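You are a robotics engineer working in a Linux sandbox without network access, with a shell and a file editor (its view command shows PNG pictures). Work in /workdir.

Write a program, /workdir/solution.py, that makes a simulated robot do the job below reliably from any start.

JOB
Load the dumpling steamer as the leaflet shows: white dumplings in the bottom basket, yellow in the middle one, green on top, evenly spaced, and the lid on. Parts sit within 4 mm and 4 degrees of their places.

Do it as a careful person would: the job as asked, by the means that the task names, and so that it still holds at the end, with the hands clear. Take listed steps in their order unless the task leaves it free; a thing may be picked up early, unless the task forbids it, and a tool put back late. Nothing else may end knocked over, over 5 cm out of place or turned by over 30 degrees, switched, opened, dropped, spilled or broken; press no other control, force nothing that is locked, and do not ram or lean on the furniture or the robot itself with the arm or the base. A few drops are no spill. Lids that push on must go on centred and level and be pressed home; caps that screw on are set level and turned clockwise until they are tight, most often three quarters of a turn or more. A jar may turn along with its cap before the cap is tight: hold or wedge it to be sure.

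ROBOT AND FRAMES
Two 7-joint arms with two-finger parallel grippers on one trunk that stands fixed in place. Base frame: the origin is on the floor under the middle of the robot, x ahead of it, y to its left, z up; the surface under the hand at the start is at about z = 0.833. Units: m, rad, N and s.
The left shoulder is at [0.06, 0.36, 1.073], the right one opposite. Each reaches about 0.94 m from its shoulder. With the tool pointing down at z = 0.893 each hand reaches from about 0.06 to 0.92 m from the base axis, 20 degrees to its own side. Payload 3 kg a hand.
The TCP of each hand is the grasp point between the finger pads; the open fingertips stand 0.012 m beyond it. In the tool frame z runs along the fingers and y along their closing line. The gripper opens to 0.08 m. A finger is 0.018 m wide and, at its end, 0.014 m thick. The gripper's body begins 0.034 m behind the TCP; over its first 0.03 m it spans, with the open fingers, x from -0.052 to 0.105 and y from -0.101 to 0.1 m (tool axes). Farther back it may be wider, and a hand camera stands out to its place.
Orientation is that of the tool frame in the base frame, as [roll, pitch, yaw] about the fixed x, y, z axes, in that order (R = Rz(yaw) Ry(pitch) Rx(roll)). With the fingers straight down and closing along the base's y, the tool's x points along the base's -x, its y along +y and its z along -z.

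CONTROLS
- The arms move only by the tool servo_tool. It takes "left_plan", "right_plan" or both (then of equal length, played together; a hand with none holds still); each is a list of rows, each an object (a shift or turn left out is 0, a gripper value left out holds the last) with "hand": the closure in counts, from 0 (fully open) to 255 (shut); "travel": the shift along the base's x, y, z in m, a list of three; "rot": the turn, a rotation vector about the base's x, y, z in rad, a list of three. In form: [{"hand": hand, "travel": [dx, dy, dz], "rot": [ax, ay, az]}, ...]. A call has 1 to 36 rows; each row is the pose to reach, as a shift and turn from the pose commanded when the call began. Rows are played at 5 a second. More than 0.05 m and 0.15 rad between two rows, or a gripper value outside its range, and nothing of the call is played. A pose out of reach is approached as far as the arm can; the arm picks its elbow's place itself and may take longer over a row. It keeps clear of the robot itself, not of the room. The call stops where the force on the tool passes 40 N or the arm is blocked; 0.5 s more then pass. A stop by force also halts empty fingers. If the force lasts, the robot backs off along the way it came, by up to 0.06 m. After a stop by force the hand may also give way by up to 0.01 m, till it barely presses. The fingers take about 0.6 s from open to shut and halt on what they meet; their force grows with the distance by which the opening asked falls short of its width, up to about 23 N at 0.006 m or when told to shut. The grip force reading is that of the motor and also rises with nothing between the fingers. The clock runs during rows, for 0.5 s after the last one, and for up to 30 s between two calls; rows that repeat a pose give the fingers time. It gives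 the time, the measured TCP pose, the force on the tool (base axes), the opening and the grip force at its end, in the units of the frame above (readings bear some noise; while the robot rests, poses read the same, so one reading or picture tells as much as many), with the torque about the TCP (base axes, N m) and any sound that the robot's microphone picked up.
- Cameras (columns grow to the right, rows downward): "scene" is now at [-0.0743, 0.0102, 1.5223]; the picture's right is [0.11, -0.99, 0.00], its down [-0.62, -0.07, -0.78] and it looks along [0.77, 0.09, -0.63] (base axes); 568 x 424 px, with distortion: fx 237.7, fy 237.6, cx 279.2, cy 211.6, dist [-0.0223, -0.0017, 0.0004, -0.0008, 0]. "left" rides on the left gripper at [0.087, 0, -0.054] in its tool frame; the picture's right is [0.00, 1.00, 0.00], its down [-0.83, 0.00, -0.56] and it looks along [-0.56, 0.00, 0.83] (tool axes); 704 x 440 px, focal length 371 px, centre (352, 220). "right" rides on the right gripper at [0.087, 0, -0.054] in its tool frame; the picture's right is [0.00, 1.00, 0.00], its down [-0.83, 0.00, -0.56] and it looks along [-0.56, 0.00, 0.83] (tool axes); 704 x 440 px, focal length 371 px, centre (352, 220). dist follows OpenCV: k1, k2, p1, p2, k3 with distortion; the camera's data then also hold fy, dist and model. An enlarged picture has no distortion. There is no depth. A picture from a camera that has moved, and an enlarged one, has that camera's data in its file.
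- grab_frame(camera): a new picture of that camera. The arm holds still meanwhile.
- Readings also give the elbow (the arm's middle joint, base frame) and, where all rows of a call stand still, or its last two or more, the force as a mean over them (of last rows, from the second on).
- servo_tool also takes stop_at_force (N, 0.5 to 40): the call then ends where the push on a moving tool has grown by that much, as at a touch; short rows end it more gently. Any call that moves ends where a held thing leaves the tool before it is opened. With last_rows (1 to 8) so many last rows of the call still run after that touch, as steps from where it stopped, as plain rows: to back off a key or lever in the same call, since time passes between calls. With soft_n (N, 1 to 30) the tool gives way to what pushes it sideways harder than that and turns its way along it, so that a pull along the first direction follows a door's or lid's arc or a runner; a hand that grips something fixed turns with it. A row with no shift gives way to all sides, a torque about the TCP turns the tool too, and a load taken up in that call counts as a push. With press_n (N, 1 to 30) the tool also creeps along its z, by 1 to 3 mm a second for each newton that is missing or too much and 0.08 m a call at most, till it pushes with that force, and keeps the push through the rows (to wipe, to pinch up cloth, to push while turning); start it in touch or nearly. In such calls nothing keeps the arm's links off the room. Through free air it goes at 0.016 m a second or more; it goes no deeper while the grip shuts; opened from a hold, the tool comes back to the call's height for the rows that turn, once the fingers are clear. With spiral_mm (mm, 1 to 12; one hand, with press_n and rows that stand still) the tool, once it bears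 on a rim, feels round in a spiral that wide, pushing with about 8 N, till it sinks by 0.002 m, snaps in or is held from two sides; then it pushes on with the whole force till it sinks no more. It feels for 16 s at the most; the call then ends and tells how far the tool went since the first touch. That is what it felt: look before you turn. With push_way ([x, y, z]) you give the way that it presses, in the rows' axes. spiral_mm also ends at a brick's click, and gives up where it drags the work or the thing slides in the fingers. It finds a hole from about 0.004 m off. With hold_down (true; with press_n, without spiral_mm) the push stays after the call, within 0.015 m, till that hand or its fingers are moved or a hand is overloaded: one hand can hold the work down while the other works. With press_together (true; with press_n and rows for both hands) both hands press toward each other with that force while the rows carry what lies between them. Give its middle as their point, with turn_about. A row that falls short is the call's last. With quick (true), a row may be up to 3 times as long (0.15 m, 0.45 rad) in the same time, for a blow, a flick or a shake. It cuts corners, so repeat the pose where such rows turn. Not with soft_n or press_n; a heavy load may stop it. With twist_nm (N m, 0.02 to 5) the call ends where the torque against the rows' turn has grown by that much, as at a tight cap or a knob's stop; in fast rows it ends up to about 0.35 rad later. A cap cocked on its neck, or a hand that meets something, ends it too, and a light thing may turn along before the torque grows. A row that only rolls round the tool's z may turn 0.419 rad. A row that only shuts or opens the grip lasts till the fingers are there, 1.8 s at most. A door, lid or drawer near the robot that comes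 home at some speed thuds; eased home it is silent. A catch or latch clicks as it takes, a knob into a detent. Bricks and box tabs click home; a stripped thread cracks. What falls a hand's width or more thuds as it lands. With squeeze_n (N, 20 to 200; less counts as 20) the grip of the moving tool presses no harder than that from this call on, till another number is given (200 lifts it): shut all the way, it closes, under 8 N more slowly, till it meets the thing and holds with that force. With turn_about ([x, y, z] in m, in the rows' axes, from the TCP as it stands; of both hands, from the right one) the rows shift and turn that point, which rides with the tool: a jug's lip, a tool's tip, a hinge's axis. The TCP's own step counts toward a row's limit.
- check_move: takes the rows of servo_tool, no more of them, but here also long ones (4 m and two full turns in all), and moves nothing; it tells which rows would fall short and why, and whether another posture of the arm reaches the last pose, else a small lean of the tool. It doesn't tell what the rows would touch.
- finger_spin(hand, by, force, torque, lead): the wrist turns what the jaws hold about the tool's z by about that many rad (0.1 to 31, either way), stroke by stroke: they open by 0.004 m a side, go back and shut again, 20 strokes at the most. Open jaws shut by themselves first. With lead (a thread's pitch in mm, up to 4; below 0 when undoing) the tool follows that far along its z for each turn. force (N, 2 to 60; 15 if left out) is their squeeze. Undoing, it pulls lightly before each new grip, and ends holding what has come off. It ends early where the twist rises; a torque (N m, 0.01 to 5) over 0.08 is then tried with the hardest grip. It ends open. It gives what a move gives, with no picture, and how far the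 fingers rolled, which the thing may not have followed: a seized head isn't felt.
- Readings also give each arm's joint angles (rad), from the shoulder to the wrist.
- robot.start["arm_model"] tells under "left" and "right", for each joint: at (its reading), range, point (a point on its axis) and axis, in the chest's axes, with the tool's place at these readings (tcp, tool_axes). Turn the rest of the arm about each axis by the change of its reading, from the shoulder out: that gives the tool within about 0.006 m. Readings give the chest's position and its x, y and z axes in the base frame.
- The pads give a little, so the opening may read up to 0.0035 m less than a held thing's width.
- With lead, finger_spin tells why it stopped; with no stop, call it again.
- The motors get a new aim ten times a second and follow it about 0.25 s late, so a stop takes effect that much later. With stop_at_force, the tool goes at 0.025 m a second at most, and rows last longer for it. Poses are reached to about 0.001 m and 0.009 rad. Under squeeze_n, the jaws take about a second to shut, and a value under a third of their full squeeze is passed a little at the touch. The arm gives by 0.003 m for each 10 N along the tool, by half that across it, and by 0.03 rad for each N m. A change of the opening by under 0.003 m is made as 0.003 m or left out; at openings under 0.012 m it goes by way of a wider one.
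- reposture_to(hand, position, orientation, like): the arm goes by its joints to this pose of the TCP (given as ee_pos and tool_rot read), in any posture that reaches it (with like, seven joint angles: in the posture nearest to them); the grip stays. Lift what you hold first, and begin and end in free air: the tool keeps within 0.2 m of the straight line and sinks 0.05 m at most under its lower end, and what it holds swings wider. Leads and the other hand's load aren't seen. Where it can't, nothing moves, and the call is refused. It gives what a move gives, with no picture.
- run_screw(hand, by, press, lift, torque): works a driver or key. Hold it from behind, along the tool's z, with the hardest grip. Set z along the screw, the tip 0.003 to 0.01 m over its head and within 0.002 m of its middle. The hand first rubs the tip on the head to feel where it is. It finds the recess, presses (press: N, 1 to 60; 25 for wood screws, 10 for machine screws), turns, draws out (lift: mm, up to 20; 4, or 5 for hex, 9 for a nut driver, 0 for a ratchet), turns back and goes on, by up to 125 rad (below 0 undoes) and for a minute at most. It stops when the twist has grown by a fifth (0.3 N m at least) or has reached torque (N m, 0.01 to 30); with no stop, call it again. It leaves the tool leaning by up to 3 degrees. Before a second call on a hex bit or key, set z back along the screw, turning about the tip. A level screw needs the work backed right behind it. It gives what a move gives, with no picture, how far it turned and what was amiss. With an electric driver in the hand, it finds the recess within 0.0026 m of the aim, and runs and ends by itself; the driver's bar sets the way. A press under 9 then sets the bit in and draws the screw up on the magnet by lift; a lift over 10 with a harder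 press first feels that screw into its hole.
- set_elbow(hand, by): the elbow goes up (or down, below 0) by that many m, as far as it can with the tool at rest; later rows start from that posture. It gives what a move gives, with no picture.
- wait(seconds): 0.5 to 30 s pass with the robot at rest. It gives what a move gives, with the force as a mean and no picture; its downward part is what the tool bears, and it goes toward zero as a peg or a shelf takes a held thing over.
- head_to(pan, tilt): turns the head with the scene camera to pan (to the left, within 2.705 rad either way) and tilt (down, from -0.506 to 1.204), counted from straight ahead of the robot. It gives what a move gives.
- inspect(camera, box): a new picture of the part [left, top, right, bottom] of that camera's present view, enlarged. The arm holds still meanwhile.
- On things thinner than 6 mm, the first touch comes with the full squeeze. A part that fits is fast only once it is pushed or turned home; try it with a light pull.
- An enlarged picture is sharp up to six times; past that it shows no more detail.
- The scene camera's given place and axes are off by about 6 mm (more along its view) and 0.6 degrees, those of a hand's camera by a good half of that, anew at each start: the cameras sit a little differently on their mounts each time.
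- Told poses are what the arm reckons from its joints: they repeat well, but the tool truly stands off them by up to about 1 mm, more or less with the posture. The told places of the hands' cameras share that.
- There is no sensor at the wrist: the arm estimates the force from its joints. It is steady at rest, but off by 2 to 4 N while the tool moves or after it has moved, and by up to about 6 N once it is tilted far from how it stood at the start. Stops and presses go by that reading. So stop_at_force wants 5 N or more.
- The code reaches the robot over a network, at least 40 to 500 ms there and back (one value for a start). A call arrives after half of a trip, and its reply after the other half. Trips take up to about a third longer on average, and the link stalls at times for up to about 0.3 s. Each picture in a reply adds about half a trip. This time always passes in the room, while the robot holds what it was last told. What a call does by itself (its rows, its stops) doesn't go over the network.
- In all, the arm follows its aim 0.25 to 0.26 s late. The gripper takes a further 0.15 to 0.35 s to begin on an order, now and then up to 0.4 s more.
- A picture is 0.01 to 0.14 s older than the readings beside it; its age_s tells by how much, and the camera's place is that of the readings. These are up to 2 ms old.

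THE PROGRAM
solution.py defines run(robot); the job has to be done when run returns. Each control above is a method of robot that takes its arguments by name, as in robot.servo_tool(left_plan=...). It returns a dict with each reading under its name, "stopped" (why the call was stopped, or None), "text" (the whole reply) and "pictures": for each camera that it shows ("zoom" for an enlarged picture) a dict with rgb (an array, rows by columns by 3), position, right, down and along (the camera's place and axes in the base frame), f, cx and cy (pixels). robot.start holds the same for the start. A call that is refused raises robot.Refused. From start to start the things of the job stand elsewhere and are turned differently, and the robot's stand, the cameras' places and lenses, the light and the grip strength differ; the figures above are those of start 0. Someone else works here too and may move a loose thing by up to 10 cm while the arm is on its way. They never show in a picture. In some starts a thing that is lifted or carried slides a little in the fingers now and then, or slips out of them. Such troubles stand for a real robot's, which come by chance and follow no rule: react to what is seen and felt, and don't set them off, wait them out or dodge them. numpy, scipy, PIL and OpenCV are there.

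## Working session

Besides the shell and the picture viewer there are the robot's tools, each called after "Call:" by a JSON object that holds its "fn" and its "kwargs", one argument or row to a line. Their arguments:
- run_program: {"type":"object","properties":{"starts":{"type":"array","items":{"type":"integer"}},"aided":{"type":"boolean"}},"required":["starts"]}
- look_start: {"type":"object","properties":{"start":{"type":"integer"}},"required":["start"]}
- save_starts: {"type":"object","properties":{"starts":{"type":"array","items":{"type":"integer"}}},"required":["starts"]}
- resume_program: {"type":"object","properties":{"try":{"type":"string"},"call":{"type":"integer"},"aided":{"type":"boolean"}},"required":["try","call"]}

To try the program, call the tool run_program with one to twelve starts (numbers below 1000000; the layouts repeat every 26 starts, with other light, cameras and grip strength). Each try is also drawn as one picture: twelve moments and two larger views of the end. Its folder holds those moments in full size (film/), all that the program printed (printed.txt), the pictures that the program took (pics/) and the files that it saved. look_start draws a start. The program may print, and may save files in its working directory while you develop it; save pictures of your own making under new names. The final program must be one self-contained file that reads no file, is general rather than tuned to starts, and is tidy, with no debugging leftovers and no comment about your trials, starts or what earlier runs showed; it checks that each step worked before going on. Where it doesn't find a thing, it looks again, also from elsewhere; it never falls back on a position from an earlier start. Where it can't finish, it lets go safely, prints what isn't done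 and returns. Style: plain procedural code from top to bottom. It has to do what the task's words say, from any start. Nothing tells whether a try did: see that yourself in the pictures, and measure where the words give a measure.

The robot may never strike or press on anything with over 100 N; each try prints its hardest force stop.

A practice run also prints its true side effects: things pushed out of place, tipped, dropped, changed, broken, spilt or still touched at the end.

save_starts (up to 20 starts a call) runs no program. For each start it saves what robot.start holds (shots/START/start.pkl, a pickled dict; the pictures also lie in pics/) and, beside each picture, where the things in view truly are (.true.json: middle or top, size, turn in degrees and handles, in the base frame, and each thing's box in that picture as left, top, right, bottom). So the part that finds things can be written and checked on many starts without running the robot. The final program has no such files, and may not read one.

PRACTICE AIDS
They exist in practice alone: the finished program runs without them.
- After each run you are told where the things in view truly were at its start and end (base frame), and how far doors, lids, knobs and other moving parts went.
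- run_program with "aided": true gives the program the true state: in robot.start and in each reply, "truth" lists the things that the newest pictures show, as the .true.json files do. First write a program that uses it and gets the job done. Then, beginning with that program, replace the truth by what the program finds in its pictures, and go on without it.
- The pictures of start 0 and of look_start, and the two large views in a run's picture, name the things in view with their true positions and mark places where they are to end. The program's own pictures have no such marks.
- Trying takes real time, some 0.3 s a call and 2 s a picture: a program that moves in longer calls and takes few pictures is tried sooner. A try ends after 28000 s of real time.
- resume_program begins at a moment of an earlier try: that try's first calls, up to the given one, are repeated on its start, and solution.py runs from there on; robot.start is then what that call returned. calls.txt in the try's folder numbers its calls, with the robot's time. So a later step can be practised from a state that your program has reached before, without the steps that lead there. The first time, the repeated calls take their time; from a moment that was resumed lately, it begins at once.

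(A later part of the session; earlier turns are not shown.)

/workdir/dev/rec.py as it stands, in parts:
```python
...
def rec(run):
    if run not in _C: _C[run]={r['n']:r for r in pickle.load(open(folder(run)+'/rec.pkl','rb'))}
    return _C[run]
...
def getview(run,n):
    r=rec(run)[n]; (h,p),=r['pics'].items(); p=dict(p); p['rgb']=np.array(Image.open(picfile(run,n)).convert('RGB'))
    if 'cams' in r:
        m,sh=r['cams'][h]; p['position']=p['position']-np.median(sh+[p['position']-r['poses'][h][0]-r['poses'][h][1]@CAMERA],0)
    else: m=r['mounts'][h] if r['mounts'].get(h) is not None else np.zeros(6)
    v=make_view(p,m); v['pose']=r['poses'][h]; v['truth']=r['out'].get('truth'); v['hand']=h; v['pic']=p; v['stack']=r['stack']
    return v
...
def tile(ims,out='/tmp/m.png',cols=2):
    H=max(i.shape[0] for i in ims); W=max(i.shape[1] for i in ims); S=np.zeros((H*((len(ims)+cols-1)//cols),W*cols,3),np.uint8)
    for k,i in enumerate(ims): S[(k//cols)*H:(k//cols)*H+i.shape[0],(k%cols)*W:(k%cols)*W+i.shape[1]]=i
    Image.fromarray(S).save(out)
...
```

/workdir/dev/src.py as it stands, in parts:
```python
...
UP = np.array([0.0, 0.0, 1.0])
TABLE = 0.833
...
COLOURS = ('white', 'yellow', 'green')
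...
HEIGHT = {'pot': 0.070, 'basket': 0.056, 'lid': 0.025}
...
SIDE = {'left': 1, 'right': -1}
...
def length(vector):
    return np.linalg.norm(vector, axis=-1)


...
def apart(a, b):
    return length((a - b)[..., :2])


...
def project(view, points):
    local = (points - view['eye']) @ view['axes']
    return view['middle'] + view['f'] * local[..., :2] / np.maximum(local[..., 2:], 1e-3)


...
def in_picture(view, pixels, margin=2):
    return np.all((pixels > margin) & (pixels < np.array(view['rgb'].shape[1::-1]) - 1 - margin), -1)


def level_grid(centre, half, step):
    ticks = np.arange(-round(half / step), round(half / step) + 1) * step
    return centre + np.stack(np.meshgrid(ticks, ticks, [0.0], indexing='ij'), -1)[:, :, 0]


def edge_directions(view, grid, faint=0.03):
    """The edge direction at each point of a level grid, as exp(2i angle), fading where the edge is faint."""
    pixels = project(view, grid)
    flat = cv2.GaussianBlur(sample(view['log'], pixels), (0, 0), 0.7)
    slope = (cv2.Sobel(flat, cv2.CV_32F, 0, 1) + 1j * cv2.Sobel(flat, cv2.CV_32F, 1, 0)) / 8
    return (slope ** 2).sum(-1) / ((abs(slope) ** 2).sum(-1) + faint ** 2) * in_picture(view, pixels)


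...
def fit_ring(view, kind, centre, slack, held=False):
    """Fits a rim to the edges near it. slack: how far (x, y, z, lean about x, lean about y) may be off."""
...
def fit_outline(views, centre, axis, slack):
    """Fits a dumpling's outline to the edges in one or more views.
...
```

```bash
cd /workdir; python dev/score.py 024; for d in runs/024_*; do echo $d $(grep -c reposture $d/log.txt); done
```

```text
024_start4      rings 0.0/1 0.0/0 1.0/1 1.0/1 | dump 34.0 w1.2 0.9 0.5 y0.0 0.4 0.6 g1.0 0.9 2.4 | parts 5 dumps 10 surveys 11 short 0 back 0 false 0 none 0 tb 0
024_start8      rings 1.4/0 0.0/1 1.0/0 1.4/0 | dump 34.0 w1.0 1.4 1.6 y0.6 0.9 1.0 g1.0 1.8 1.1 | parts 5 dumps 9 surveys 10 short 0 back 0 false 0 none 0 tb 0
024_start9      rings 0.0/0 1.0/1 1.0/0 1.4/1 | dump 34.0 w0.0 0.4 1.8 y1.4 1.5 1.1 g1.0 1.1 0.6 | parts 4 dumps 10 surveys 11 short 0 back 0 false 0 none 0 tb 0
024_start10     rings 1.4/1 1.4/1 0.0/1 1.0/0 | dump 34.0 w1.2 1.7 0.6 y1.2 1.1 1.8 g0.6 1.1 0.5 | parts 4 dumps 9 surveys 10 short 0 back 0 false 0 none 0 tb 0
024_start14     rings 1.4/1 1.0/2 1.0/0 0.0/0 | dump 34.0 w1.4 1.5 1.5 y1.6 1.1 1.0 g1.0 1.1 2.1 | parts 4 dumps 10 surveys 11 short 0 back 0 false 0 none 0 tb 0
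024_start15     rings 0.0/1 1.4/1 1.4/1 1.0/1 | dump 34.0 w1.0 1.0 0.6 y1.2 1.1 1.4 g1.9 0.6 1.5 | parts 4 dumps 10 surveys 11 short 0 back 1 false 0 none 0 tb 0
024_start17     rings 0.0/1 0.0/0 0.0/0 2.0/1 | dump 34.0 w1.0 0.6 1.1 y2.0 2.0 0.6 g1.0 1.1 0.4 | parts 4 dumps 9 surveys 10 short 0 back 0 false 0 none 0 tb 0
024_start19     rings 1.0/0 2.2/1 1.4/0 2.0/0 | dump 34.0 w1.4 2.1 1.8 y2.0 2.6 2.0 g2.8 3.6 2.6 | parts 5 dumps 15 surveys 14 short 0 back 0 false 0 none 0 tb 0
024_start22     rings 1.0/1 2.2/1 1.4/0 1.4/1 | dump 34.0 w2.2 1.8 0.6 y2.2 1.3 2.4 g1.0 2.6 1.1 | parts 4 dumps 11 surveys 12 short 0 back 0 false 0 none 0 tb 0
024_start24     rings 0.0/0 1.0/1 2.0/0 3.6/1 | dump 34.0 w1.4 0.6 1.1 y1.0 0.6 1.1 g2.0 1.8 1.8 | parts 4 dumps 9 surveys 10 short 0 back 0 false 0 none 0 tb 0
runs/024_start10 1
runs/024_start14 0
runs/024_start15 0
runs/024_start17 0
runs/024_start19 0
runs/024_start22 0
runs/024_start24 0
runs/024_start4 0
runs/024_start8 0
runs/024_start9 0
```

```bash
cd /workdir; grep -v "\. servo\|\. grab\|\. wait" runs/024_start24/log.txt | grep "= <\|carry_part\|sight_ring\|held_part\|seated\|level_cam\|  = \[" | grep -v "white\|yellow\|green" | cut -c1-230 | head -60
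```

```text
  1    0.0       = [ 3.3 -1.7 -4.7  0.   0.   2.4]
  2    0.0       = [-0.1  2.2  5.9  0.   0.   2.4]
 12   16.8       = ['<pot [ 0.7599 -0.0341  0.903 ] lean 0.0 sup 0.70> [err [-0.1  0.9  0. ] yaw 0.0 tilt 0]'] 0.5
 17   27.1 > level_camera  right
 23   43.1 < level_camera None cpu 0.3
 23   43.1       = [-0.1  2.2  5.9  0.   0.   2.4]
 23   43.1 > level_camera  left
 31   62.2 < level_camera None cpu 0.3
 31   62.2       = [ 4.1976 -2.1593 -4.4976 -4.9365 -9.6464  2.4   ]
 40   77.3         = <pot [ 0.7577 -0.0344  0.903 ] lean 0.0 sup 0.70> [err [-2.3  0.6  0. ] yaw 0.0 tilt 0] 
 40   77.3   > carry_part  PLAN left <basket [0.6654 0.1284 0.889 ] lean 0.0 sup 1.00 grain 89.8> [err [ 0.4 -1.6 -0. ] yaw -90.0 tilt 0] pick -60/0 put 31/0
 45   88.1     < sight_ring [ 0.0009 -0.0018  0.    ] cpu 0.1
 48   93.0     < sight_ring [-0.0013  0.0023  0.    ] cpu 0.2
 55  104.9     < held_part ([ 0.0021 -0.0689 -0.0158], [ 0.0145  0.0027 -0.9999]) cpu 0.3
 59  111.6   < carry_part None cpu 0.6
 63  119.6         = <basket [ 0.7588 -0.0355  0.952 ] lean 0.6 sup 1.00 grain -0.1> [err [-1.2 -0.5 -0. ] yaw 0.0 tilt 0] 
 63  119.6   < seated True cpu 0.0
 91  170.3         = <basket [ 0.7606 -0.0354  0.952 ] lean 0.6 sup 1.00 grain -0.1> [err [ 0.6 -0.4  0. ] yaw 0.0 tilt 0] 
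115  208.2         = <basket [ 0.7604 -0.0351  0.952 ] lean 0.6 sup 1.00 grain -0.1> [err [ 0.4 -0.1  0. ] yaw 0.0 tilt 0] 
141  260.3         = <basket [ 0.7606 -0.0351  0.952 ] lean 0.6 sup 1.00 grain -0.1> [err [ 0.6 -0.1  0. ] yaw 0.0 tilt 0] 
151  282.6         = <basket [ 0.7585 -0.0347  0.952 ] lean 0.6 sup 1.00 grain -0.1> [err [-1.5  0.3  0. ] yaw 0.0 tilt 0] 
151  282.6   > carry_part  PLAN left <basket [0.8384 0.1294 0.8886] lean 0.0 sup 1.00 grain -55.2> [err [-1.6 -0.6 -0.4] yaw -55.0 tilt 0] pick -120/0 put -64/0
155  289.6     < sight_ring [ 0.0016 -0.0015 -0.    ] cpu 0.2
158  293.5     < sight_ring [0.0009 0.0003 0.    ] cpu 0.1
166  307.2     < held_part ([ 0.0002  0.069  -0.0137], [-0.  0. -1.]) cpu 0.3
170  313.5   < carry_part None cpu 0.6
173  318.2         = <basket [ 0.7577 -0.0349  1.0011] lean 0.5 sup 1.00 grain 0.5> [err [-1.3  0.1  0.1] yaw 1.0 tilt 0] 
173  318.2   < seated True cpu 0.0
201  369.7         = <basket [ 0.7595 -0.035   1.001 ] lean 0.5 sup 1.00 grain 0.5> [err [0.5 0.  0. ] yaw 1.0 tilt 0] 
226  410.8         = <basket [ 0.7595 -0.0353  1.001 ] lean 0.5 sup 1.00 grain 0.5> [err [ 0.5 -0.3  0. ] yaw 1.0 tilt 0] 
251  447.7         = <basket [ 0.7591 -0.0351  1.001 ] lean 0.5 sup 1.00 grain 0.5> [err [ 0.1 -0.1  0. ] yaw 1.0 tilt 0] 
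262  472.1         = <basket [ 0.7572 -0.0346  1.001 ] lean 0.5 sup 1.00 grain 0.5> [err [-1.8  0.4  0. ] yaw 1.0 tilt 0] 
262  472.1   > carry_part  PLAN left <basket [0.7507 0.2872 0.8883] lean 0.0 sup 1.00 grain -19.8> [err [ 1.7  0.2 -0.7] yaw -20.0 tilt 0] pick -5/0 put 15/0
267  482.3     < sight_ring [ 0.0012 -0.0012  0.    ] cpu 0.1
270  487.9     < sight_ring [-0.002  -0.0002  0.    ] cpu 0.1
278  502.4     < held_part ([ 0.0007 -0.069  -0.0132], [-0.  0. -1.]) cpu 0.3
282  508.8   < carry_part None cpu 0.6
286  516.8         = <basket [ 0.757  -0.0348  1.0497] lean 0.5 sup 1.00 grain -0.2> [err [-1.   0.2 -0.3] yaw 0.0 tilt 0] 
286  516.8   < seated True cpu 0.0
314  566.3         = <basket [ 0.7577 -0.035   1.05  ] lean 0.5 sup 1.00 grain -0.2> [err [-0.3  0.   0. ] yaw 0.0 tilt 0] 
339  608.8         = <basket [ 0.7578 -0.0348  1.05  ] lean 0.5 sup 1.00 grain -0.2> [err [-0.2  0.2  0. ] yaw 0.0 tilt 0] 
365  651.5         = <basket [ 0.758  -0.0348  1.05  ] lean 0.5 sup 1.00 grain -0.2> [err [-0.   0.2  0. ] yaw 0.0 tilt 0] 
374  671.0         = <basket [ 0.7578 -0.0352  1.05  ] lean 0.5 sup 1.00 grain -0.2> [err [-0.2 -0.2  0. ] yaw 0.0 tilt 0] 
374  671.0   > carry_part  PLAN right <lid [ 0.9404 -0.3221  0.8585] lean 0.0 sup 1.00 grain -0.2> [err [ 0.4 -0.1 -0.5] yaw 0.0 tilt 0] pick 165/-37 put 166/-37
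378  675.3     < sight_ring [0.0006 0.0004 0.    ] cpu 0.1
381  679.9     < sight_ring [ 0.0001 -0.0001 -0.    ] cpu 0.1
389  694.7     < held_part ([-0.0066 -0.      0.0162], [ 0.6018  0.     -0.7986]) cpu 0.2
393  700.9   < carry_part None cpu 0.4
396  703.5         = <lid [ 0.7573 -0.0333  1.0684] lean 0.1 sup 1.00 grain 0.4> [err [ 0.3 -0.3 -0.6] yaw 1.0 tilt 0] 
396  703.5   < seated True cpu 0.0
```

```bash
cd /workdir; grep -v "\. servo\|\. grab\|\. wait" runs/024_start19/log.txt | grep "= <\|> carry_\|sight_\|held_part\|seated\|level_cam\|  = \[" | cut -c1-230 | awk '{ if ($0 ~ /= <(white|yellow)/) next; print }' | head -120
```

```text
  1    0.0       = [-1.3 -3.4 -3.3  0.   0.  -4. ]
  2    0.0       = [-0.5  3.4  3.7  0.   0.  -2.4]
 13   18.9       = ['<pot [0.8082 0.1157 0.903 ] lean 0.0 sup 0.75> [err [-1.8  0.7  0. ] yaw 0.0 tilt 0]'] -0.12500000000000142
 18   31.0 > level_camera  right
 24   49.4 < level_camera None cpu 0.3
 24   49.4       = [-0.2014  3.5866  3.6176  2.0064 -3.211  -2.4   ]
 24   49.4 > level_camera  left
 32   70.0 < level_camera None cpu 0.3
 32   70.0       = [ -0.4538  -4.7382  -2.7061 -14.3781  -9.0922  -4.    ]
 41   89.4         = <pot [0.8075 0.1151 0.903 ] lean 0.0 sup 0.75> [err [-2.5  0.1  0. ] yaw 0.0 tilt 0] 
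 41   89.4   > carry_part  PLAN left <basket [0.7164 0.2794 0.8891] lean 0.0 sup 1.00 grain 89.9> [err [ 1.4 -0.6  0.1] yaw -90.0 tilt 0] pick -120/0 put -30/0
 45   98.2     < sight_ring [ 0.0024 -0.0012 -0.    ] cpu 0.2
 48  104.1     < sight_ring [-0.0024  0.0006 -0.    ] cpu 0.1
 56  119.6     < held_part ([-0.0008  0.069  -0.0138], [-0.  0. -1.]) cpu 0.3
 63  133.2         = <basket [0.8078 0.1138 0.9515] lean 0.8 sup 0.99 grain 0.2> [err [-2.2 -0.2 -0.5] yaw 0.0 tilt 0] 
 63  133.2   < seated True cpu 0.0
 71  159.6   > carry_dumpling  PLAN left <white [ 0.6335 -0.0574  0.8476] lean 27.4 sup 0.91 crown 0.62> [err [ 3.5 -0.4  0.6] yaw 154.0 tilt 29] pick -0/23 put 30/-4 depth 0.0075 merit -0.0019 target [0.7781 0.0975 0.916 ] final 
 75  165.9     < sight_dumpling [-0.0001 -0.0001  0.0003] cpu 0.1
 85  181.2     < sight_basket [ 0.0016 -0.0003  0.    ] cpu 0.2
 92  198.8         = <basket [0.8078 0.1137 0.952 ] lean 0.8 sup 0.99 grain 0.2> [err [-2.2 -0.3  0. ] yaw 0.0 tilt 0] 
 95  204.5   > carry_dumpling  PLAN left <white [ 0.7319 -0.1456  0.8493] lean 0.0 sup 0.97 crown 0.72> [err [-1.1  0.4 -0.7] yaw -51.0 tilt 0] pick -40/14 put -30/14 depth 0.0105 merit -0.0055 target [0.837  0.0973 0.916 ] final 
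 99  213.7     < sight_dumpling [ 0.     -0.0002  0.0022] cpu 0.1
109  229.7     < sight_basket [ 0.0027 -0.001  -0.    ] cpu 0.1
116  245.8         = <basket [0.8081 0.1136 0.952 ] lean 0.8 sup 0.99 grain 0.2> [err [-1.9 -0.4  0. ] yaw 0.0 tilt 0] 
121  262.0   > carry_dumpling  PLAN right <white [ 0.7977 -0.2127  0.8506] lean 0.0 sup 0.97 crown 0.60> [err [-0.3  0.3  0.6] yaw -11.0 tilt 0] pick 30/0 put 30/0 depth 0.0060 merit -0.0000 target [ 0.6678 -0.005   0.842 ] final 
125  271.2     < sight_dumpling [ 0.0001 -0.0001 -0.0004] cpu 0.1
141  301.4         = <basket [0.8097 0.1143 0.952 ] lean 0.8 sup 0.99 grain 0.2> [err [-0.3  0.3  0. ] yaw 0.0 tilt 0] 
141  301.4   > carry_dumpling  PLAN left <white [0.8405 0.0961 0.915 ] lean 0.0 sup 0.80 crown 0.58> [err [ 0.5  0.1 -1. ] yaw -40.0 tilt 0] pick -30/11 put -25/11 depth 0.0105 merit -0.0047 target [0.839  0.0979 0.916 ] final Tru
148  319.9     < sight_basket [ 0.0007 -0.0018 -0.    ] cpu 0.1
158  333.4     < sight_basket [ 0.0006 -0.0015 -0.    ] cpu 0.1
165  349.2         = <basket [0.8083 0.1137 0.952 ] lean 0.8 sup 0.99 grain 0.2> [err [-1.7 -0.3  0. ] yaw 0.0 tilt 0] 
173  376.3   > carry_dumpling  PLAN left <white [ 0.6676 -0.0058  0.8414] lean 0.0 sup 0.94 crown 0.75> [err [-0.4 -0.8 -0.6] yaw -11.0 tilt 0] pick -40/-4 put -90/-4 depth 0.0060 merit -0.0024 target [0.8082 0.1484 0.916 ] final 
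178  384.9     < sight_dumpling [0.0003 0.0004 0.0016] cpu 0.1
188  400.8     < sight_basket [ 0.0007 -0.      0.    ] cpu 0.1
195  414.5         = <basket [0.8081 0.1133 0.952 ] lean 0.8 sup 0.99 grain 0.2> [err [-1.9 -0.7  0. ] yaw 0.0 tilt 0] 
204  437.1         = <basket [0.8074 0.1135 0.952 ] lean 0.8 sup 0.99 grain 0.2> [err [-2.6 -0.5  0. ] yaw 0.0 tilt 0] 
204  437.1   > carry_part  PLAN left <basket [0.8877 0.2793 0.8883] lean 0.0 sup 1.00 grain -55.0> [err [-2.3 -0.7 -0.7] yaw -55.0 tilt 0] pick -90/0 put -35/0
208  446.2     < sight_ring [ 0.0021 -0.0006  0.    ] cpu 0.2
211  451.0     < sight_ring [0.0016 0.0006 0.    ] cpu 0.1
219  466.4     < held_part ([ 0.0015  0.0686 -0.0151], [ 0.0306  0.0059 -0.9995]) cpu 0.2
226  479.9         = <basket [0.8094 0.1137 1.0007] lean 1.1 sup 0.99 grain -0.6> [err [-1.6 -0.3 -0.3] yaw -1.0 tilt 0] 
226  479.9   < seated False cpu 0.0
226  479.9   > carry_part  PLAN left <basket [0.8094 0.1137 1.0007] lean 1.1 sup 0.99 grain -0.6> [err [-1.6 -0.3 -0.3] yaw -1.0 tilt 0] pick -40/0 put -40/0
230  487.6     < sight_ring [ 0.0011 -0.0007  0.    ] cpu 0.1
238  499.4     < held_part ([-0.0008  0.069  -0.0127], [-0.  0. -1.]) cpu 0.2
245  512.7         = <basket [0.8063 0.1133 1.0006] lean 1.1 sup 1.00 grain -0.6> [err [-1.7 -0.7 -0.4] yaw -1.0 tilt 0] 
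245  512.7   < seated True cpu 0.0
253  539.5   > carry_dumpling  PLAN left <yellow [ 0.668  -0.1442  0.8493] lean 0.0 sup 0.97 crown 0.72> [err [ 1.   0.8 -0.7] yaw -91.0 tilt 0] pick -40/4 put -150/4 depth 0.0075 merit -0.0016 target [0.7772 0.0972 0.965 ] final 
257  547.7     < sight_dumpling [-0.0001 -0.0002  0.0009] cpu 0.1
267  565.5     < sight_basket [-0.      0.0004 -0.    ] cpu 0.1
274  579.2         = <basket [0.8062 0.1137 1.001 ] lean 1.1 sup 1.00 grain -0.6> [err [-1.8 -0.3  0. ] yaw -1.0 tilt 0] 
279  594.9   > carry_dumpling  PLAN right <yellow [ 0.7317 -0.2121  0.8501] lean 0.0 sup 0.97 crown 0.58> [err [-0.3 -0.1  0.1] yaw -51.0 tilt 0] pick 10/0 put 30/0 depth 0.0060 merit -0.0000 target [ 0.6769 -0.0047  0.842 ] final
283  600.3     < sight_dumpling [-0.     -0.      0.0002] cpu 0.1
299  631.1         = <basket [0.8079 0.114  1.001 ] lean 1.1 sup 1.00 grain -0.6> [err [-0.1  0.   0. ] yaw -1.0 tilt 0] 
307  654.8   > carry_dumpling  PLAN left <yellow [ 0.6762 -0.0062  0.8407] lean 0.0 sup 0.97 crown 0.72> [err [-0.8 -1.2 -1.3] yaw -32.0 tilt 0] pick -25/11 put -25/11 depth 0.0105 merit -0.0030 target [0.8377 0.0978 0.965 ] final
312  663.7     < sight_dumpling [0.0002 0.0004 0.002 ] cpu 0.1
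322  679.5     < sight_basket [ 0.0008 -0.0013 -0.    ] cpu 0.1
329  695.1         = <basket [0.8061 0.1138 1.001 ] lean 1.1 sup 1.00 grain -0.6> [err [-1.9 -0.2  0. ] yaw -1.0 tilt 0] 
334  709.5   > carry_dumpling  PLAN right <yellow [ 0.7997 -0.081   0.8504] lean 0.0 sup 0.97 crown 0.56> [err [-0.3 -0.   0.4] yaw -11.0 tilt 0] pick 30/4 put 30/4 depth 0.0060 merit -0.0002 target [ 0.6768 -0.0046  0.842 ] final
338  718.1     < sight_dumpling [ 0.      0.     -0.0002] cpu 0.1
355  750.2         = <basket [0.8075 0.1138 1.001 ] lean 1.1 sup 1.00 grain -0.6> [err [-0.5 -0.2  0. ] yaw -1.0 tilt 0] 
363  773.5   > carry_dumpling  PLAN left <yellow [ 0.6758 -0.0058  0.8406] lean 0.0 sup 0.97 crown 0.72> [err [-0.2 -0.8 -1.4] yaw -11.0 tilt 0] pick -5/-4 put -90/-4 depth 0.0060 merit -0.0035 target [0.8079 0.1486 0.965 ] final 
368  782.5     < sight_dumpling [0.0003 0.0005 0.0023] cpu 0.1
378  799.3     < sight_basket [-0.0004 -0.0001  0.    ] cpu 0.1
385  812.8         = <basket [0.8063 0.1137 1.001 ] lean 1.1 sup 1.00 grain -0.6> [err [-1.7 -0.3  0. ] yaw -1.0 tilt 0] 
395  840.8         = <basket [0.8055 0.1133 1.001 ] lean 1.1 sup 1.00 grain -0.6> [err [-2.5 -0.7  0. ] yaw -1.0 tilt 0] 
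395  840.8   > carry_part  PLAN left <basket [0.8041 0.435  0.8883] lean 0.0 sup 0.97 grain -17.2> [err [ 0.1  1.  -0.7] yaw -17.0 tilt 0] pick -10/0 put 7/0
399  850.4     < sight_ring [0.002  0.0003 0.    ] cpu 0.1
402  855.4     < sight_ring [-0.0014 -0.0018  0.    ] cpu 0.1
410  871.8     < held_part ([ 0.0011 -0.0685 -0.0172], [ 0.0257  0.0116 -0.9996]) cpu 0.2
418  888.4         = <basket [0.8079 0.114  1.0494] lean 1.2 sup 0.99 grain -0.2> [err [-1.1 -0.  -0.6] yaw 0.0 tilt 0] 
418  888.4   < seated True cpu 0.0
426  915.8   > carry_dumpling  PLAN left <green [ 0.6652 -0.2105  0.8491] lean 0.0 sup 0.96 crown 0.74> [err [-0.8  0.5 -0.9] yaw -91.0 tilt 0] pick -45/14 put -20/14 depth 0.0105 merit -0.0042 target [0.8365 0.0974 1.014 ] final 
430  924.4     < sight_dumpling [-0.0001 -0.0002  0.0018] cpu 0.1
440  941.9     < sight_basket [ 0.0017 -0.0012  0.    ] cpu 0.1
447  958.0         = <basket [0.8077 0.1139 1.05  ] lean 1.2 sup 0.99 grain -0.2> [err [-1.3 -0.1  0. ] yaw 0.0 tilt 0] 
447  958.0         = <green [0.8377 0.0954 1.0131] lean 0.0 sup 0.80 crown 0.61> [err [-2.3 -0.6 -0.9] yaw -65.0 tilt 0] off 2.4
447  958.0   > carry_dumpling  PLAN left <green [0.8377 0.0954 1.0131] lean 0.0 sup 0.80 crown 0.61> [err [-2.3 -0.6 -0.9] yaw -65.0 tilt 0] pick -30/11 put -25/11 depth 0.0105 merit -0.0079 target [0.8362 0.0973 1.014 ] final Tru
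451  966.1     < sight_basket [ 0.002 -0.001  0.   ] cpu 0.1
461  979.8     < sight_basket [ 0.0021 -0.0006 -0.    ] cpu 0.1
468  995.9         = <basket [0.8079 0.1139 1.05  ] lean 1.2 sup 0.99 grain -0.2> [err [-1.1 -0.1  0. ] yaw 0.0 tilt 0] 
468  995.9         = <green [0.8358 0.0966 1.0122] lean 0.0 sup 0.71 crown 0.64> [err [-1.2 -0.4 -1.8] yaw -60.0 tilt 0] off 1.0
471 1001.5   > carry_dumpling  PLAN left <green [ 0.7332 -0.0797  0.8495] lean 0.0 sup 0.96 crown 0.69> [err [-0.8  0.3 -0.5] yaw -51.0 tilt 0] pick -35/4 put -150/4 depth 0.0060 merit -0.0053 target [0.7776 0.0975 1.014 ] final T
475 1009.8     < sight_dumpling [ 0.0001 -0.0002  0.0021] cpu 0.1
485 1027.7     < sight_basket [ 0.0001 -0.     -0.    ] cpu 0.1
492 1041.3         = <basket [0.8076 0.1142 1.05  ] lean 1.2 sup 0.99 grain -0.2> [err [-1.4  0.2  0. ] yaw 0.0 tilt 0] 
492 1041.3         = <green [0.775  0.0971 1.0137] lean 0.0 sup 0.88 crown 0.59> [err [-2.  -0.9 -0.3] yaw -166.0 tilt 0] off 2.4
492 1041.3         = <green [0.8355 0.0965 1.0131] lean 0.0 sup 0.71 crown 0.61> [err [-1.5 -0.5 -0.9] yaw -60.0 tilt 0] off 1.3
497 1056.8   > carry_dumpling  PLAN right <green [ 0.7988 -0.1468  0.8499] lean 0.0 sup 0.93 crown 0.54> [err [-0.2  0.2 -0.1] yaw -11.0 tilt 0] pick 15/0 put 25/0 depth 0.0060 merit -0.0000 target [ 0.6659 -0.0749  0.85  ] final 
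501 1064.9     < sight_dumpling [ 0.0001 -0.0002  0.0005] cpu 0.1
517 1095.5         = <basket [0.8092 0.1143 1.05  ] lean 1.2 sup 0.99 grain -0.2> [err [0.2 0.3 0. ] yaw 0.0 tilt 0] 
517 1095.5         = <green [0.7768 0.0976 1.014 ] lean 0.0 sup 0.85 crown 0.45> [err [-0.2 -0.4  0. ] yaw -166.0 tilt 0] off 2.1
517 1095.5         = <green [0.8376 0.0969 1.0124] lean 0.0 sup 0.77 crown 0.57> [err [ 0.6 -0.1 -1.6] yaw -60.0 tilt 0] off 0.8
525 1119.0   > carry_dumpling  PLAN left <green [ 0.6648 -0.0752  0.8495] lean 0.0 sup 0.96 crown 0.65> [err [-1.2 -0.2 -0.5] yaw -1.0 tilt 0] pick -35/-4 put -90/-4 depth 0.0060 merit -0.0049 target [0.8084 0.1488 1.014 ] final T
529 1126.4     < sight_dumpling [0.0003 0.0002 0.0019] cpu 0.1
539 1143.1     < sight_basket [-0.0005 -0.0008 -0.    ] cpu 0.1
546 1157.2         = <basket [0.8081 0.1137 1.05  ] lean 1.2 sup 0.99 grain -0.2> [err [-0.9 -0.3  0. ] yaw 0.0 tilt 0] 
546 1157.2         = <green [0.806  0.1466 1.0136] lean 0.0 sup 0.87 crown 0.62> [err [-2.  -0.4 -0.4] yaw -57.0 tilt 0] off 2.0
546 1157.2         = <green [0.7754 0.0969 1.0136] lean 0.0 sup 0.87 crown 0.52> [err [-1.6 -1.1 -0.4] yaw -166.0 tilt 0] off 2.4
546 1157.2         = <green [0.836  0.0964 1.0118] lean 0.0 sup 0.73 crown 0.67> [err [-1.  -0.6 -2.2] yaw -60.0 tilt 0] off 1.0
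557 1185.1         = <basket [0.8091 0.1142 1.05  ] lean 1.2 sup 0.99 grain -0.2> [err [0.1 0.2 0. ] yaw 0.0 tilt 0] 
557 1185.1         = <green [0.7768 0.0978 1.0142] lean 0.0 sup 0.84 crown 0.43> [err [-0.2 -0.2  0.2] yaw -166.0 tilt 0] off 2.0
557 1185.1         = <green [0.8077 0.1476 1.0135] lean 0.0 sup 0.74 crown 0.45> [err [-0.3  0.6 -0.5] yaw -57.0 tilt 0] off 1.3
557 1185.1         = <green [0.8374 0.097  1.0129] lean 0.0 sup 0.75 crown 0.55> [err [ 0.4  0.  -1.1] yaw -60.0 tilt 0] off 0.7
557 1185.1   > carry_part  PLAN right <lid [ 0.9451 -0.1267  0.8577] lean 0.0 sup 1.00 grain 4.0> [err [-0.9  0.3 -1.3] yaw -86.0 tilt 0] pick -165/-50 put -169/-50
561 1190.4     < sight_ring [-0.0002 -0.0002 -0.    ] cpu 0.1
564 1195.6     < sight_ring [ 0.0002 -0.0004 -0.    ] cpu 0.1
572 1212.3     < held_part ([-0.0091 -0.      0.014 ], [ 0.766   0.     -0.6428]) cpu 0.1
579 1222.5         = <lid [0.808  0.1152 1.0674] lean 0.1 sup 1.00 grain -0.4> [err [-0.   0.2 -1.6] yaw -90.0 tilt 0] 
579 1222.5   < seated True cpu 0.0
```

```bash
cd /workdir; export OMP_NUM_THREADS=1 OPENBLAS_NUM_THREADS=1; cat > dev/t42.py <<'E'
from rec import *
import sys
def obs(run):
    out=[]
    R=rec(run)
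    for n,r in R.items():
        if not r['pics'] or not r['stack'] or r['stack'][-1] not in('look_at_stack','look_closely','carry_part','sight_ring','sight_basket','find_pot'): continue
        v=getview(run,n)
        T=[t for t in v['truth'] if t['name'] in('bamboo basket','steamer pot')]
        for t in T:
            c=np.r_[t['centre'][:2],t['foot_top_z'][1]]
            if any(apart(np.array(o['centre']),c)<0.05 and o['centre'][2]>t['centre'][2] for o in v['truth'] if 'bamboo' in o['name']): continue
            if length(c-v['eye'])>0.4 or not in_picture(v,project(v,c),40): continue
            kind='pot' if 'pot' in t['name'] else 'basket'
            f=fit_ring(v,kind,c,[0.02,0.02,0.005,1e-4,1e-4])
            if f['support']>0.55:
                out.append(dict(n=n,hand=v['hand'],c=c,e=f['centre']-c,axes=v['axes'],eye=v['eye'],pose=v['pose'],st=r['stack'][-1],mount=r['cams'][v['hand']][0],kind=kind))
    return out
if __name__=='__main__':
    for run in sys.argv[1:]:
        pickle.dump(obs(run),open('/tmp/obs_%s.pkl'%run,'wb'))
E
cd dev; (python t42.py 024_19 024_24 024_22 024_4 024_8 &  python t42.py 024_9 024_10 024_14 024_15 024_17; wait); cat > t43.py <<'E'
from rec import *
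for run in sys.argv[1:]:
    O=pickle.load(open('/tmp/obs_%s.pkl'%run,'rb'))
    for h in SIDE:
        oo=[o for o in O if o['hand']==h]; m=oo[-1]['mount']; oo=[o for o in oo if np.allclose(o['mount'],m)]
        A=[];b=[]
        for o in oo:
            lever=np.cross(o['axes'].T[:2],o['c']-o['pose'][0]).T
            A.append(np.c_[lever,np.eye(3)][:2]); b.append(o['e'][:2])
        A=np.concatenate(A);b=np.concatenate(b)
        x=np.linalg.lstsq(A,b,rcond=None)[0]
        print(run,h,len(oo),'est tip',(m[3:5]*1e3).round(1),'best tip',((m[3:5]-x[:2])*1e3).round(1),'resid tip',(x[:2]*1e3).round(1),'offs',(x[2:4]*1e3).round(1),'rms %.2f -> %.2f'%(1e3*np.sqrt((b**2).mean()*2),1e3*np.sqrt(((A@x-b)**2).mean()*2)))
E
python t43.py 024_19 024_24 024_22 024_4 024_8 024_9 024_10 024_14 024_15 024_17
```

```text
024_19 left 42 est tip [-14.4  -9.1] best tip [-4.2 -1.3] resid tip [-10.2  -7.8] offs [-0.6 -0.2] rms 1.76 -> 0.59
024_19 right 7 est tip [ 2.  -3.2] best tip [ 2.1 -2.9] resid tip [-0.1 -0.3] offs [-0.2  0.1] rms 0.39 -> 0.33
024_24 left 20 est tip [-4.9 -9.6] best tip [ 2.3 -2.1] resid tip [-7.2 -7.5] offs [-0.4 -0.2] rms 1.54 -> 0.60
024_24 right 20 est tip [0. 0.] best tip [ 1.7 -1. ] resid tip [-1.7  1. ] offs [0.3 0.1] rms 0.46 -> 0.30
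024_22 left 33 est tip [ 1.4 -8.2] best tip [ 1.5 -5.4] resid tip [-0.1 -2.9] offs [-0.1  0.8] rms 1.22 -> 0.86
024_22 right 9 est tip [-1.4  0.9] best tip [-1.2  2.5] resid tip [-0.2 -1.6] offs [-0.7 -0.1] rms 0.74 -> 0.31
024_4 left 41 est tip [-3.4  3.8] best tip [-5.   3.2] resid tip [1.6 0.6] offs [ 0.  -0.5] rms 0.78 -> 0.54
024_4 right 4 est tip [ 2.8 -2. ] best tip [-7.6 -3.3] resid tip [10.5  1.3] offs [-1.5 -0.2] rms 0.66 -> 0.28
024_8 left 27 est tip [-3.8  1.8] best tip [0.5 2. ] resid tip [-4.3 -0.2] offs [ 0.2 -0.3] rms 0.91 -> 0.58
024_8 right 16 est tip [-5.8 -1.9] best tip [-6.1 -2.2] resid tip [0.3 0.3] offs [ 0.1 -0.1] rms 0.48 -> 0.44
024_9 left 31 est tip [-11.3  -1.6] best tip [-11.8  -1.4] resid tip [ 0.5 -0.2] offs [-0.4  0.6] rms 0.85 -> 0.38
024_9 right 8 est tip [2.8 5.2] best tip [3.3 2.3] resid tip [-0.5  2.9] offs [-1.5  1.3] rms 2.03 -> 0.32
024_10 left 33 est tip [1.7 5.1] best tip [1.3 5. ] resid tip [0.4 0.1] offs [-0.3  0.2] rms 0.58 -> 0.47
024_10 right 7 est tip [ 2.2 -3.1] best tip [ 1.4 -1. ] resid tip [ 0.8 -2.1] offs [-0.7  0.4] rms 0.94 -> 0.49
024_14 left 32 est tip [-2.3  0.5] best tip [-1.   0.6] resid tip [-1.3 -0.1] offs [0.2 0.8] rms 0.95 -> 0.57
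024_14 right 7 est tip [-2.2  1.2] best tip [-5.5  9.9] resid tip [ 3.3 -8.6] offs [ 0.2 -0.3] rms 1.12 -> 0.44
024_15 left 31 est tip [-3.6 -5.3] best tip [ 0.2 -4.3] resid tip [-3.8 -1.1] offs [-0.4 -0.2] rms 0.78 -> 0.48
024_15 right 8 est tip [1.1 0.3] best tip [3.4 3.9] resid tip [-2.2 -3.6] offs [-0.2  0. ] rms 0.63 -> 0.40
024_17 left 25 est tip [4.1 3.2] best tip [4.2 3.8] resid tip [-0.1 -0.7] offs [ 0.3 -0. ] rms 0.60 -> 0.49
024_17 right 16 est tip [-1.6 -2. ] best tip [2. 1.] resid tip [-3.6 -3. ] offs [ 0.5 -0.1] rms 0.86 -> 0.58
```

```bash
cd /workdir/dev; export OMP_NUM_THREADS=1; grep -A12 "> level_camera  left" ../runs/024_start19/log.txt | cut -c1-150; cat > t44.py <<'E'
from rec import *
ims=[]
for run in sys.argv[1:]:
  R=rec(run)
  for h in SIDE:
    ns=[n for n,r in R.items() if r['pics'] and 'level_camera' in r['stack'] and h in r['pics']]
    for a,b in zip(ns[::2],ns[1::2]):
        va,vb=getview(run,a),getview(run,b)
        point=va['eye']-0.33*UP
        maps=[abs(edge_directions(v,level_grid(point,0.09,0.0004))).astype(np.float32) for v in (va,vb)]
        match=cv2.matchTemplate(maps[0], maps[1][25:-25, 25:-25], cv2.TM_CCOEFF_NORMED)
        sh=(np.array(np.unravel_index(match.argmax(), match.shape)) - 25) * 0.4
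        print(run,h,a,b,'eyes',va['eye'],vb['eye'],'match %.2f'%match.max(),sh)
        if h=='left': ims.append((np.dstack([maps[0],maps[1],maps[1]])*255).astype(np.uint8)); ims.append(cv2.resize((match.clip(0)*255).astype(np.uint8),(451,451),interpolation=0)[...,None].repeat(3,2))
tile(ims,cols=4)
E
python t44.py 024_19 024_24 024_10 024_17
```

```text
 24   49.4 > level_camera  left
 24   49.4     > park  right
 25   51.8         . servo right 3 [ 0.6745 -0.2371  1.1697] -27/-34 open 80.1 ff 0.1 F [-3.  -1.  -0.3]   
 26   54.9         . servo right 11 [ 0.4396 -0.6     1.1706] 0/0 open 80.1 ff 0.0 F [ 0.1 -0.8  0.7]   
 26   54.9     < park True cpu 0.0
 27   60.4       . servo left 23 [0.6819 0.251  1.1704] -138/-34 open 80.1 ff 0.1 F [-1.8  0.6 -1. ]   
 28   61.8       . servo left 2 [0.6833 0.2515 1.1281] -138/-34 open 80.1 ff 0.0 F [-1.4  1.6 -0.9]   
 29   61.8   . grab_frame {'camera': 'left'}
 30   68.8       . servo left 26 [0.686  0.3035 1.1284] 22/-34 open 80.1 ff 0.1 F [ 1.5 -2.1  0.8]   
 31   70.0       . servo left 2 [0.7028 0.3062 1.128 ] 34/-34 open 80.1 ff 0.1 F [-0.6 -1.5 -0.3]   
 32   70.0   . grab_frame {'camera': 'left'}
 32   70.0 < level_camera None cpu 0.3
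 32   70.0       = [ -0.4538  -4.7382  -2.7061 -14.3781  -9.0922  -4.    ]
024_19 left 29 32 eyes [0.7152 0.2824 1.2244] [0.6664 0.2799 1.2246] match 0.71 [8.4 0.8]
024_19 right 21 24 eyes [ 0.6655 -0.2091  1.1729] [ 0.671  -0.2133  1.1721] match 0.85 [-1.6 -0.8]
024_24 left 28 31 eyes [0.6682 0.1298 1.2238] [0.6311 0.1436 1.2236] match 0.71 [ 4.4 -3.6]
024_24 right 20 23 eyes [ 0.6188 -0.3351  1.1697] [ 0.621  -0.3391  1.1702] match 0.90 [ 0.4 -0.4]
024_10 left 29 32 eyes [0.6636 0.2355 1.2219] [0.6625 0.224  1.2212] match 0.92 [-2.   1.6]
024_10 right 21 24 eyes [ 0.6057 -0.1937  1.179 ] [ 0.604  -0.1923  1.1785] match 0.92 [-1.6 -0.8]
024_17 left 29 32 eyes [0.666  0.1761 1.2205] [0.6499 0.187  1.2214] match 0.80 [-2.4  0.4]
024_17 right 21 24 eyes [ 0.6102 -0.299   1.169 ] [ 0.6034 -0.3057  1.1688] match 0.85 [-0.4 -1.2]
```

View /tmp/m.png

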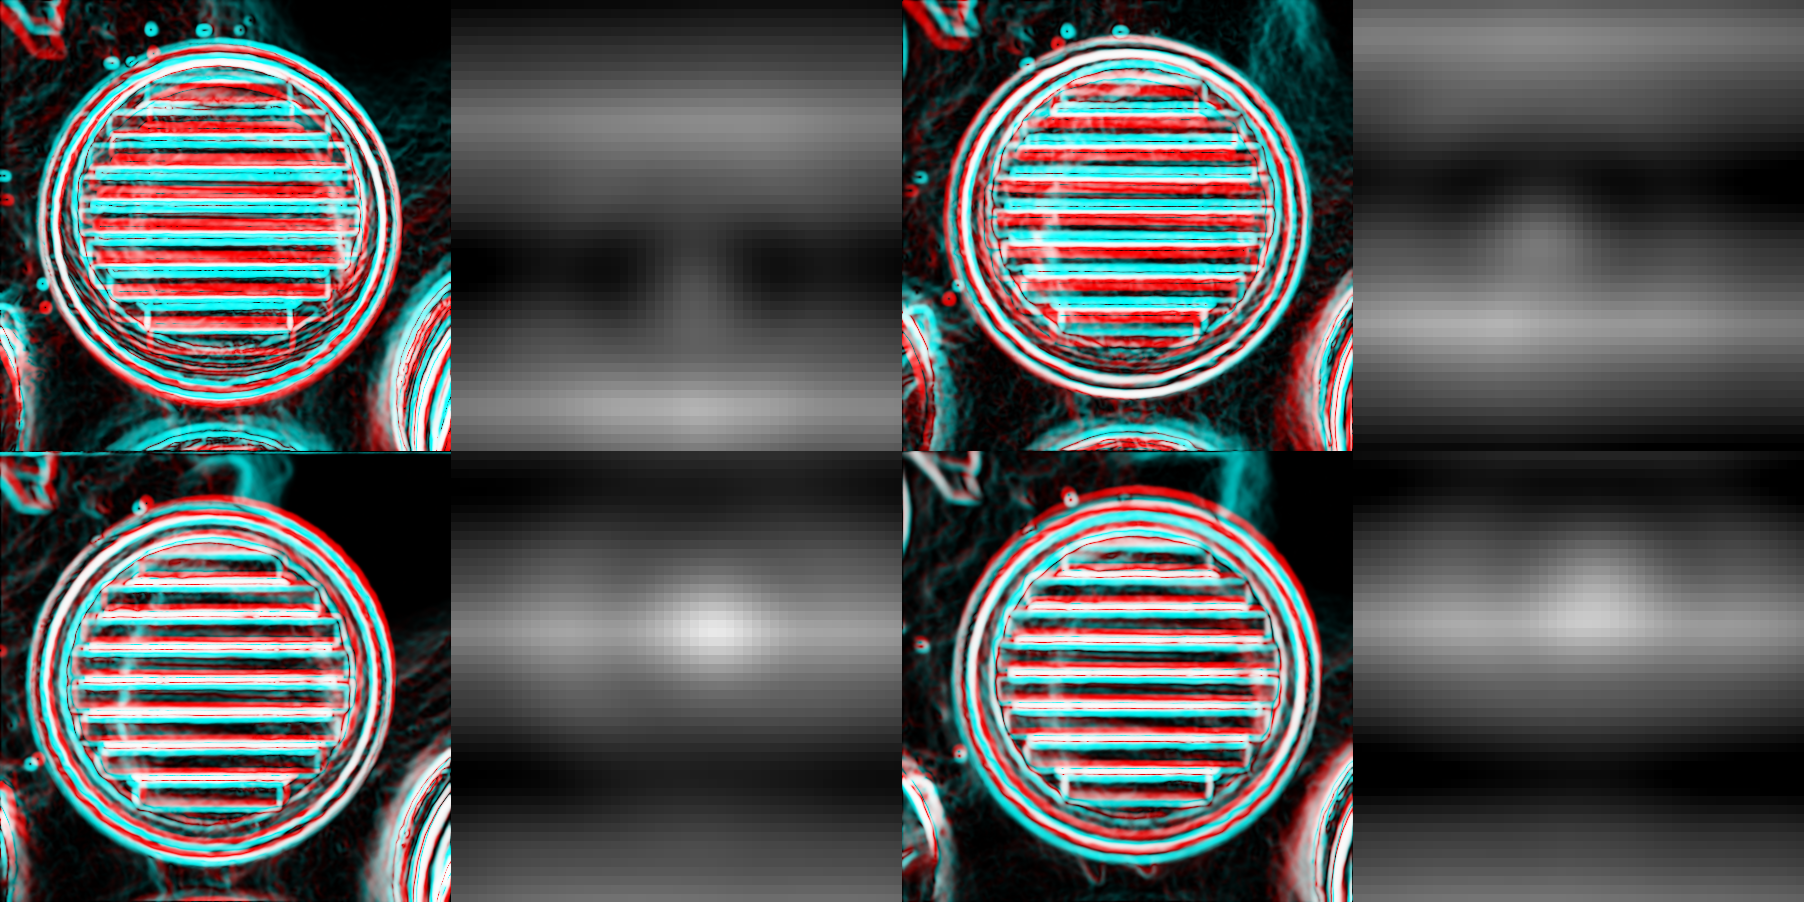

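```bash
cd /workdir/dev; export OMP_NUM_THREADS=1; cat > t45.py <<'E'
from rec import *
def refit(view,t):
    if t['kind'] in COLOURS: return fit_outline([view],t['centre'],UP,[0.02,0.02,1e-4])
    f=fit_ring(view,t['kind'],t['centre'],[0.02,0.02,1e-4,1e-4,1e-4]); return f['centre'],f['support']
for run in sys.argv[1:]:
  R=rec(run)
  O=pickle.load(open('/tmp/obs_%s.pkl'%run,'rb'))
  for h in SIDE:
    ns=[n for n,r in R.items() if r['pics'] and 'level_camera' in r['stack'] and h in r['pics']]
    a,b=ns[:2]
    V=getview(run,a),getview(run,b)
    things=[]
    for t in V[0]['truth']:
        k=[k for k in COLOURS+('basket','lid','pot') if k in t['name']]
        if not k or t['tilt']>3: continue
        k=k[0]; z=t['centre'][2]-0.005 if k in COLOURS else TABLE+HEIGHT[k]
        things.append({'kind':k,'centre':np.r_[t['centre'][:2],z]})
    things.sort(key=lambda t:apart(t['centre'],V[0]['eye']))
    res=[]
    for t in things[:6]:
        F=[refit(v,t) for v in V]
        if min(f[1] for f in F)<0.6 or apart(t['centre'],V[0]['eye'])>0.2: continue
        L=[np.cross(v['axes'].T[:2],t['centre']-v['pose'][0])[:,:2].T for v in V]
        tip=np.linalg.lstsq(L[1]-L[0],(F[0][0]-F[1][0])[:2],rcond=0.1)[0]
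        res.append('%s(%.1f,%.1f)'%(t['kind'][:2],*(tip*1e3)))
    oo=[o for o in O if o['hand']==h]; m=oo[-1]['mount']; oo=[o for o in oo if np.allclose(o['mount'],m)]
    A=np.concatenate([np.c_[np.cross(o['axes'].T[:2],o['c']-o['pose'][0]).T,np.eye(3)][:2] for o in oo]); b_=np.concatenate([o['e'][:2] for o in oo])
    A=np.vstack([A,np.c_[np.zeros((3,2)),np.eye(3)*0.7]]); b_=np.r_[b_,0,0,0]
    x=np.linalg.lstsq(A,b_,rcond=None)[0]
    print(run,h.ljust(5),'old',(m[3:5]*1e3).round(1),'best',((m[3:5]-x[:2])*1e3).round(1),' '.join(res))
E
python t45.py 024_19 024_24 024_22 024_4 024_8 024_9 024_10 024_14 024_15 024_17
```

```text
024_19 left  old [-14.4  -9.1] best [-4.2 -1.3] ba(-3.8,-1.1) po(-4.2,-2.1)
024_19 right old [ 2.  -3.2] best [ 2.9 -2.6] gr(1.9,-3.0) ye(1.9,-3.0) ye(2.2,-2.7) wh(2.0,-3.0) wh(2.4,-3.2) gr(1.9,-3.7)
024_24 left  old [-4.9 -9.6] best [ 2.3 -2.1] ba(1.9,-2.3) po(1.3,-4.8)
024_24 right old [0. 0.] best [ 1.7 -1. ] gr(-0.4,-0.1) ye(-0.6,-0.2) ye(-0.5,0.1) wh(-0.8,0.1) gr(-0.5,0.1) gr(-1.0,0.6)
024_22 left  old [ 1.4 -8.2] best [ 1.4 -5.4] ba(3.1,-7.9)
024_22 right old [-1.4  0.9] best [-1.   2.2] gr(-1.2,1.0) ye(-1.2,1.0) ye(-1.2,0.8) wh(-1.0,0.9) wh(-1.4,1.2) gr(-1.6,1.3)
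024_4 left  old [-3.4  3.8] best [-5.   3.2] ba(-4.2,2.6) po(-4.7,3.6)
024_4 right old [ 2.8 -2. ] best [-1.1 -4.4] gr(2.9,-2.4) ye(2.6,-2.1) ye(2.6,-2.0) wh(2.8,-2.2) wh(2.7,-2.3) gr(2.6,-2.7)
024_8 left  old [-3.8  1.8] best [0.5 2. ] ba(0.2,4.3) po(-0.3,7.9)
024_8 right old [-5.8 -1.9] best [-6.1 -2.2] gr(-5.0,-1.8) ye(-5.3,-1.7) ye(-5.9,-1.6) wh(-5.4,-1.5) wh(-5.8,-2.4) wh(-6.7,-1.0)
024_9 left  old [-11.3  -1.6] best [-11.8  -1.4] ba(-12.3,-1.8)
024_9 right old [2.8 5.2] best [4.3 2.4] gr(2.4,5.3) ye(2.4,5.3) ye(2.8,5.4) wh(2.4,5.3) wh(2.9,6.1) wh(2.7,5.3)
024_10 left  old [1.7 5.1] best [1.3 5. ] ba(2.5,5.0) po(2.6,6.8)
024_10 right old [ 2.2 -3.1] best [ 2.2 -1.1] gr(2.7,-2.8) ye(2.8,-2.8) ye(2.9,-2.4) wh(2.8,-2.6) wh(3.3,-2.9) wh(2.6,-2.3)
024_14 left  old [-2.3  0.5] best [-1.1  0.5] ba(-0.9,1.1) po(-1.9,2.5)
024_14 right old [-2.2  1.2] best [-5.7  9.8] gr(-1.5,1.4) ye(-1.9,1.3) ye(-1.8,1.1) wh(-1.9,1.2) gr(-2.1,1.1) gr(-1.8,0.9)
024_15 left  old [-3.6 -5.3] best [ 0.2 -4.2] ba(-1.4,-4.2)
024_15 right old [1.1 0.3] best [3.4 3.9] gr(1.2,0.9) ye(1.3,0.8) ye(1.1,0.5) wh(1.1,0.9) wh(1.3,1.1) wh(0.9,0.7)
024_17 left  old [4.1 3.2] best [4.2 3.8] ba(7.1,6.2) po(5.5,10.2)
024_17 right old [-1.6 -2. ] best [1.9 1.1] gr(-0.9,-2.6) ye(-1.6,-2.0) ye(-1.4,-2.0) wh(-1.2,-2.6) gr(-1.0,-3.0) gr(-1.7,-3.2)
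```

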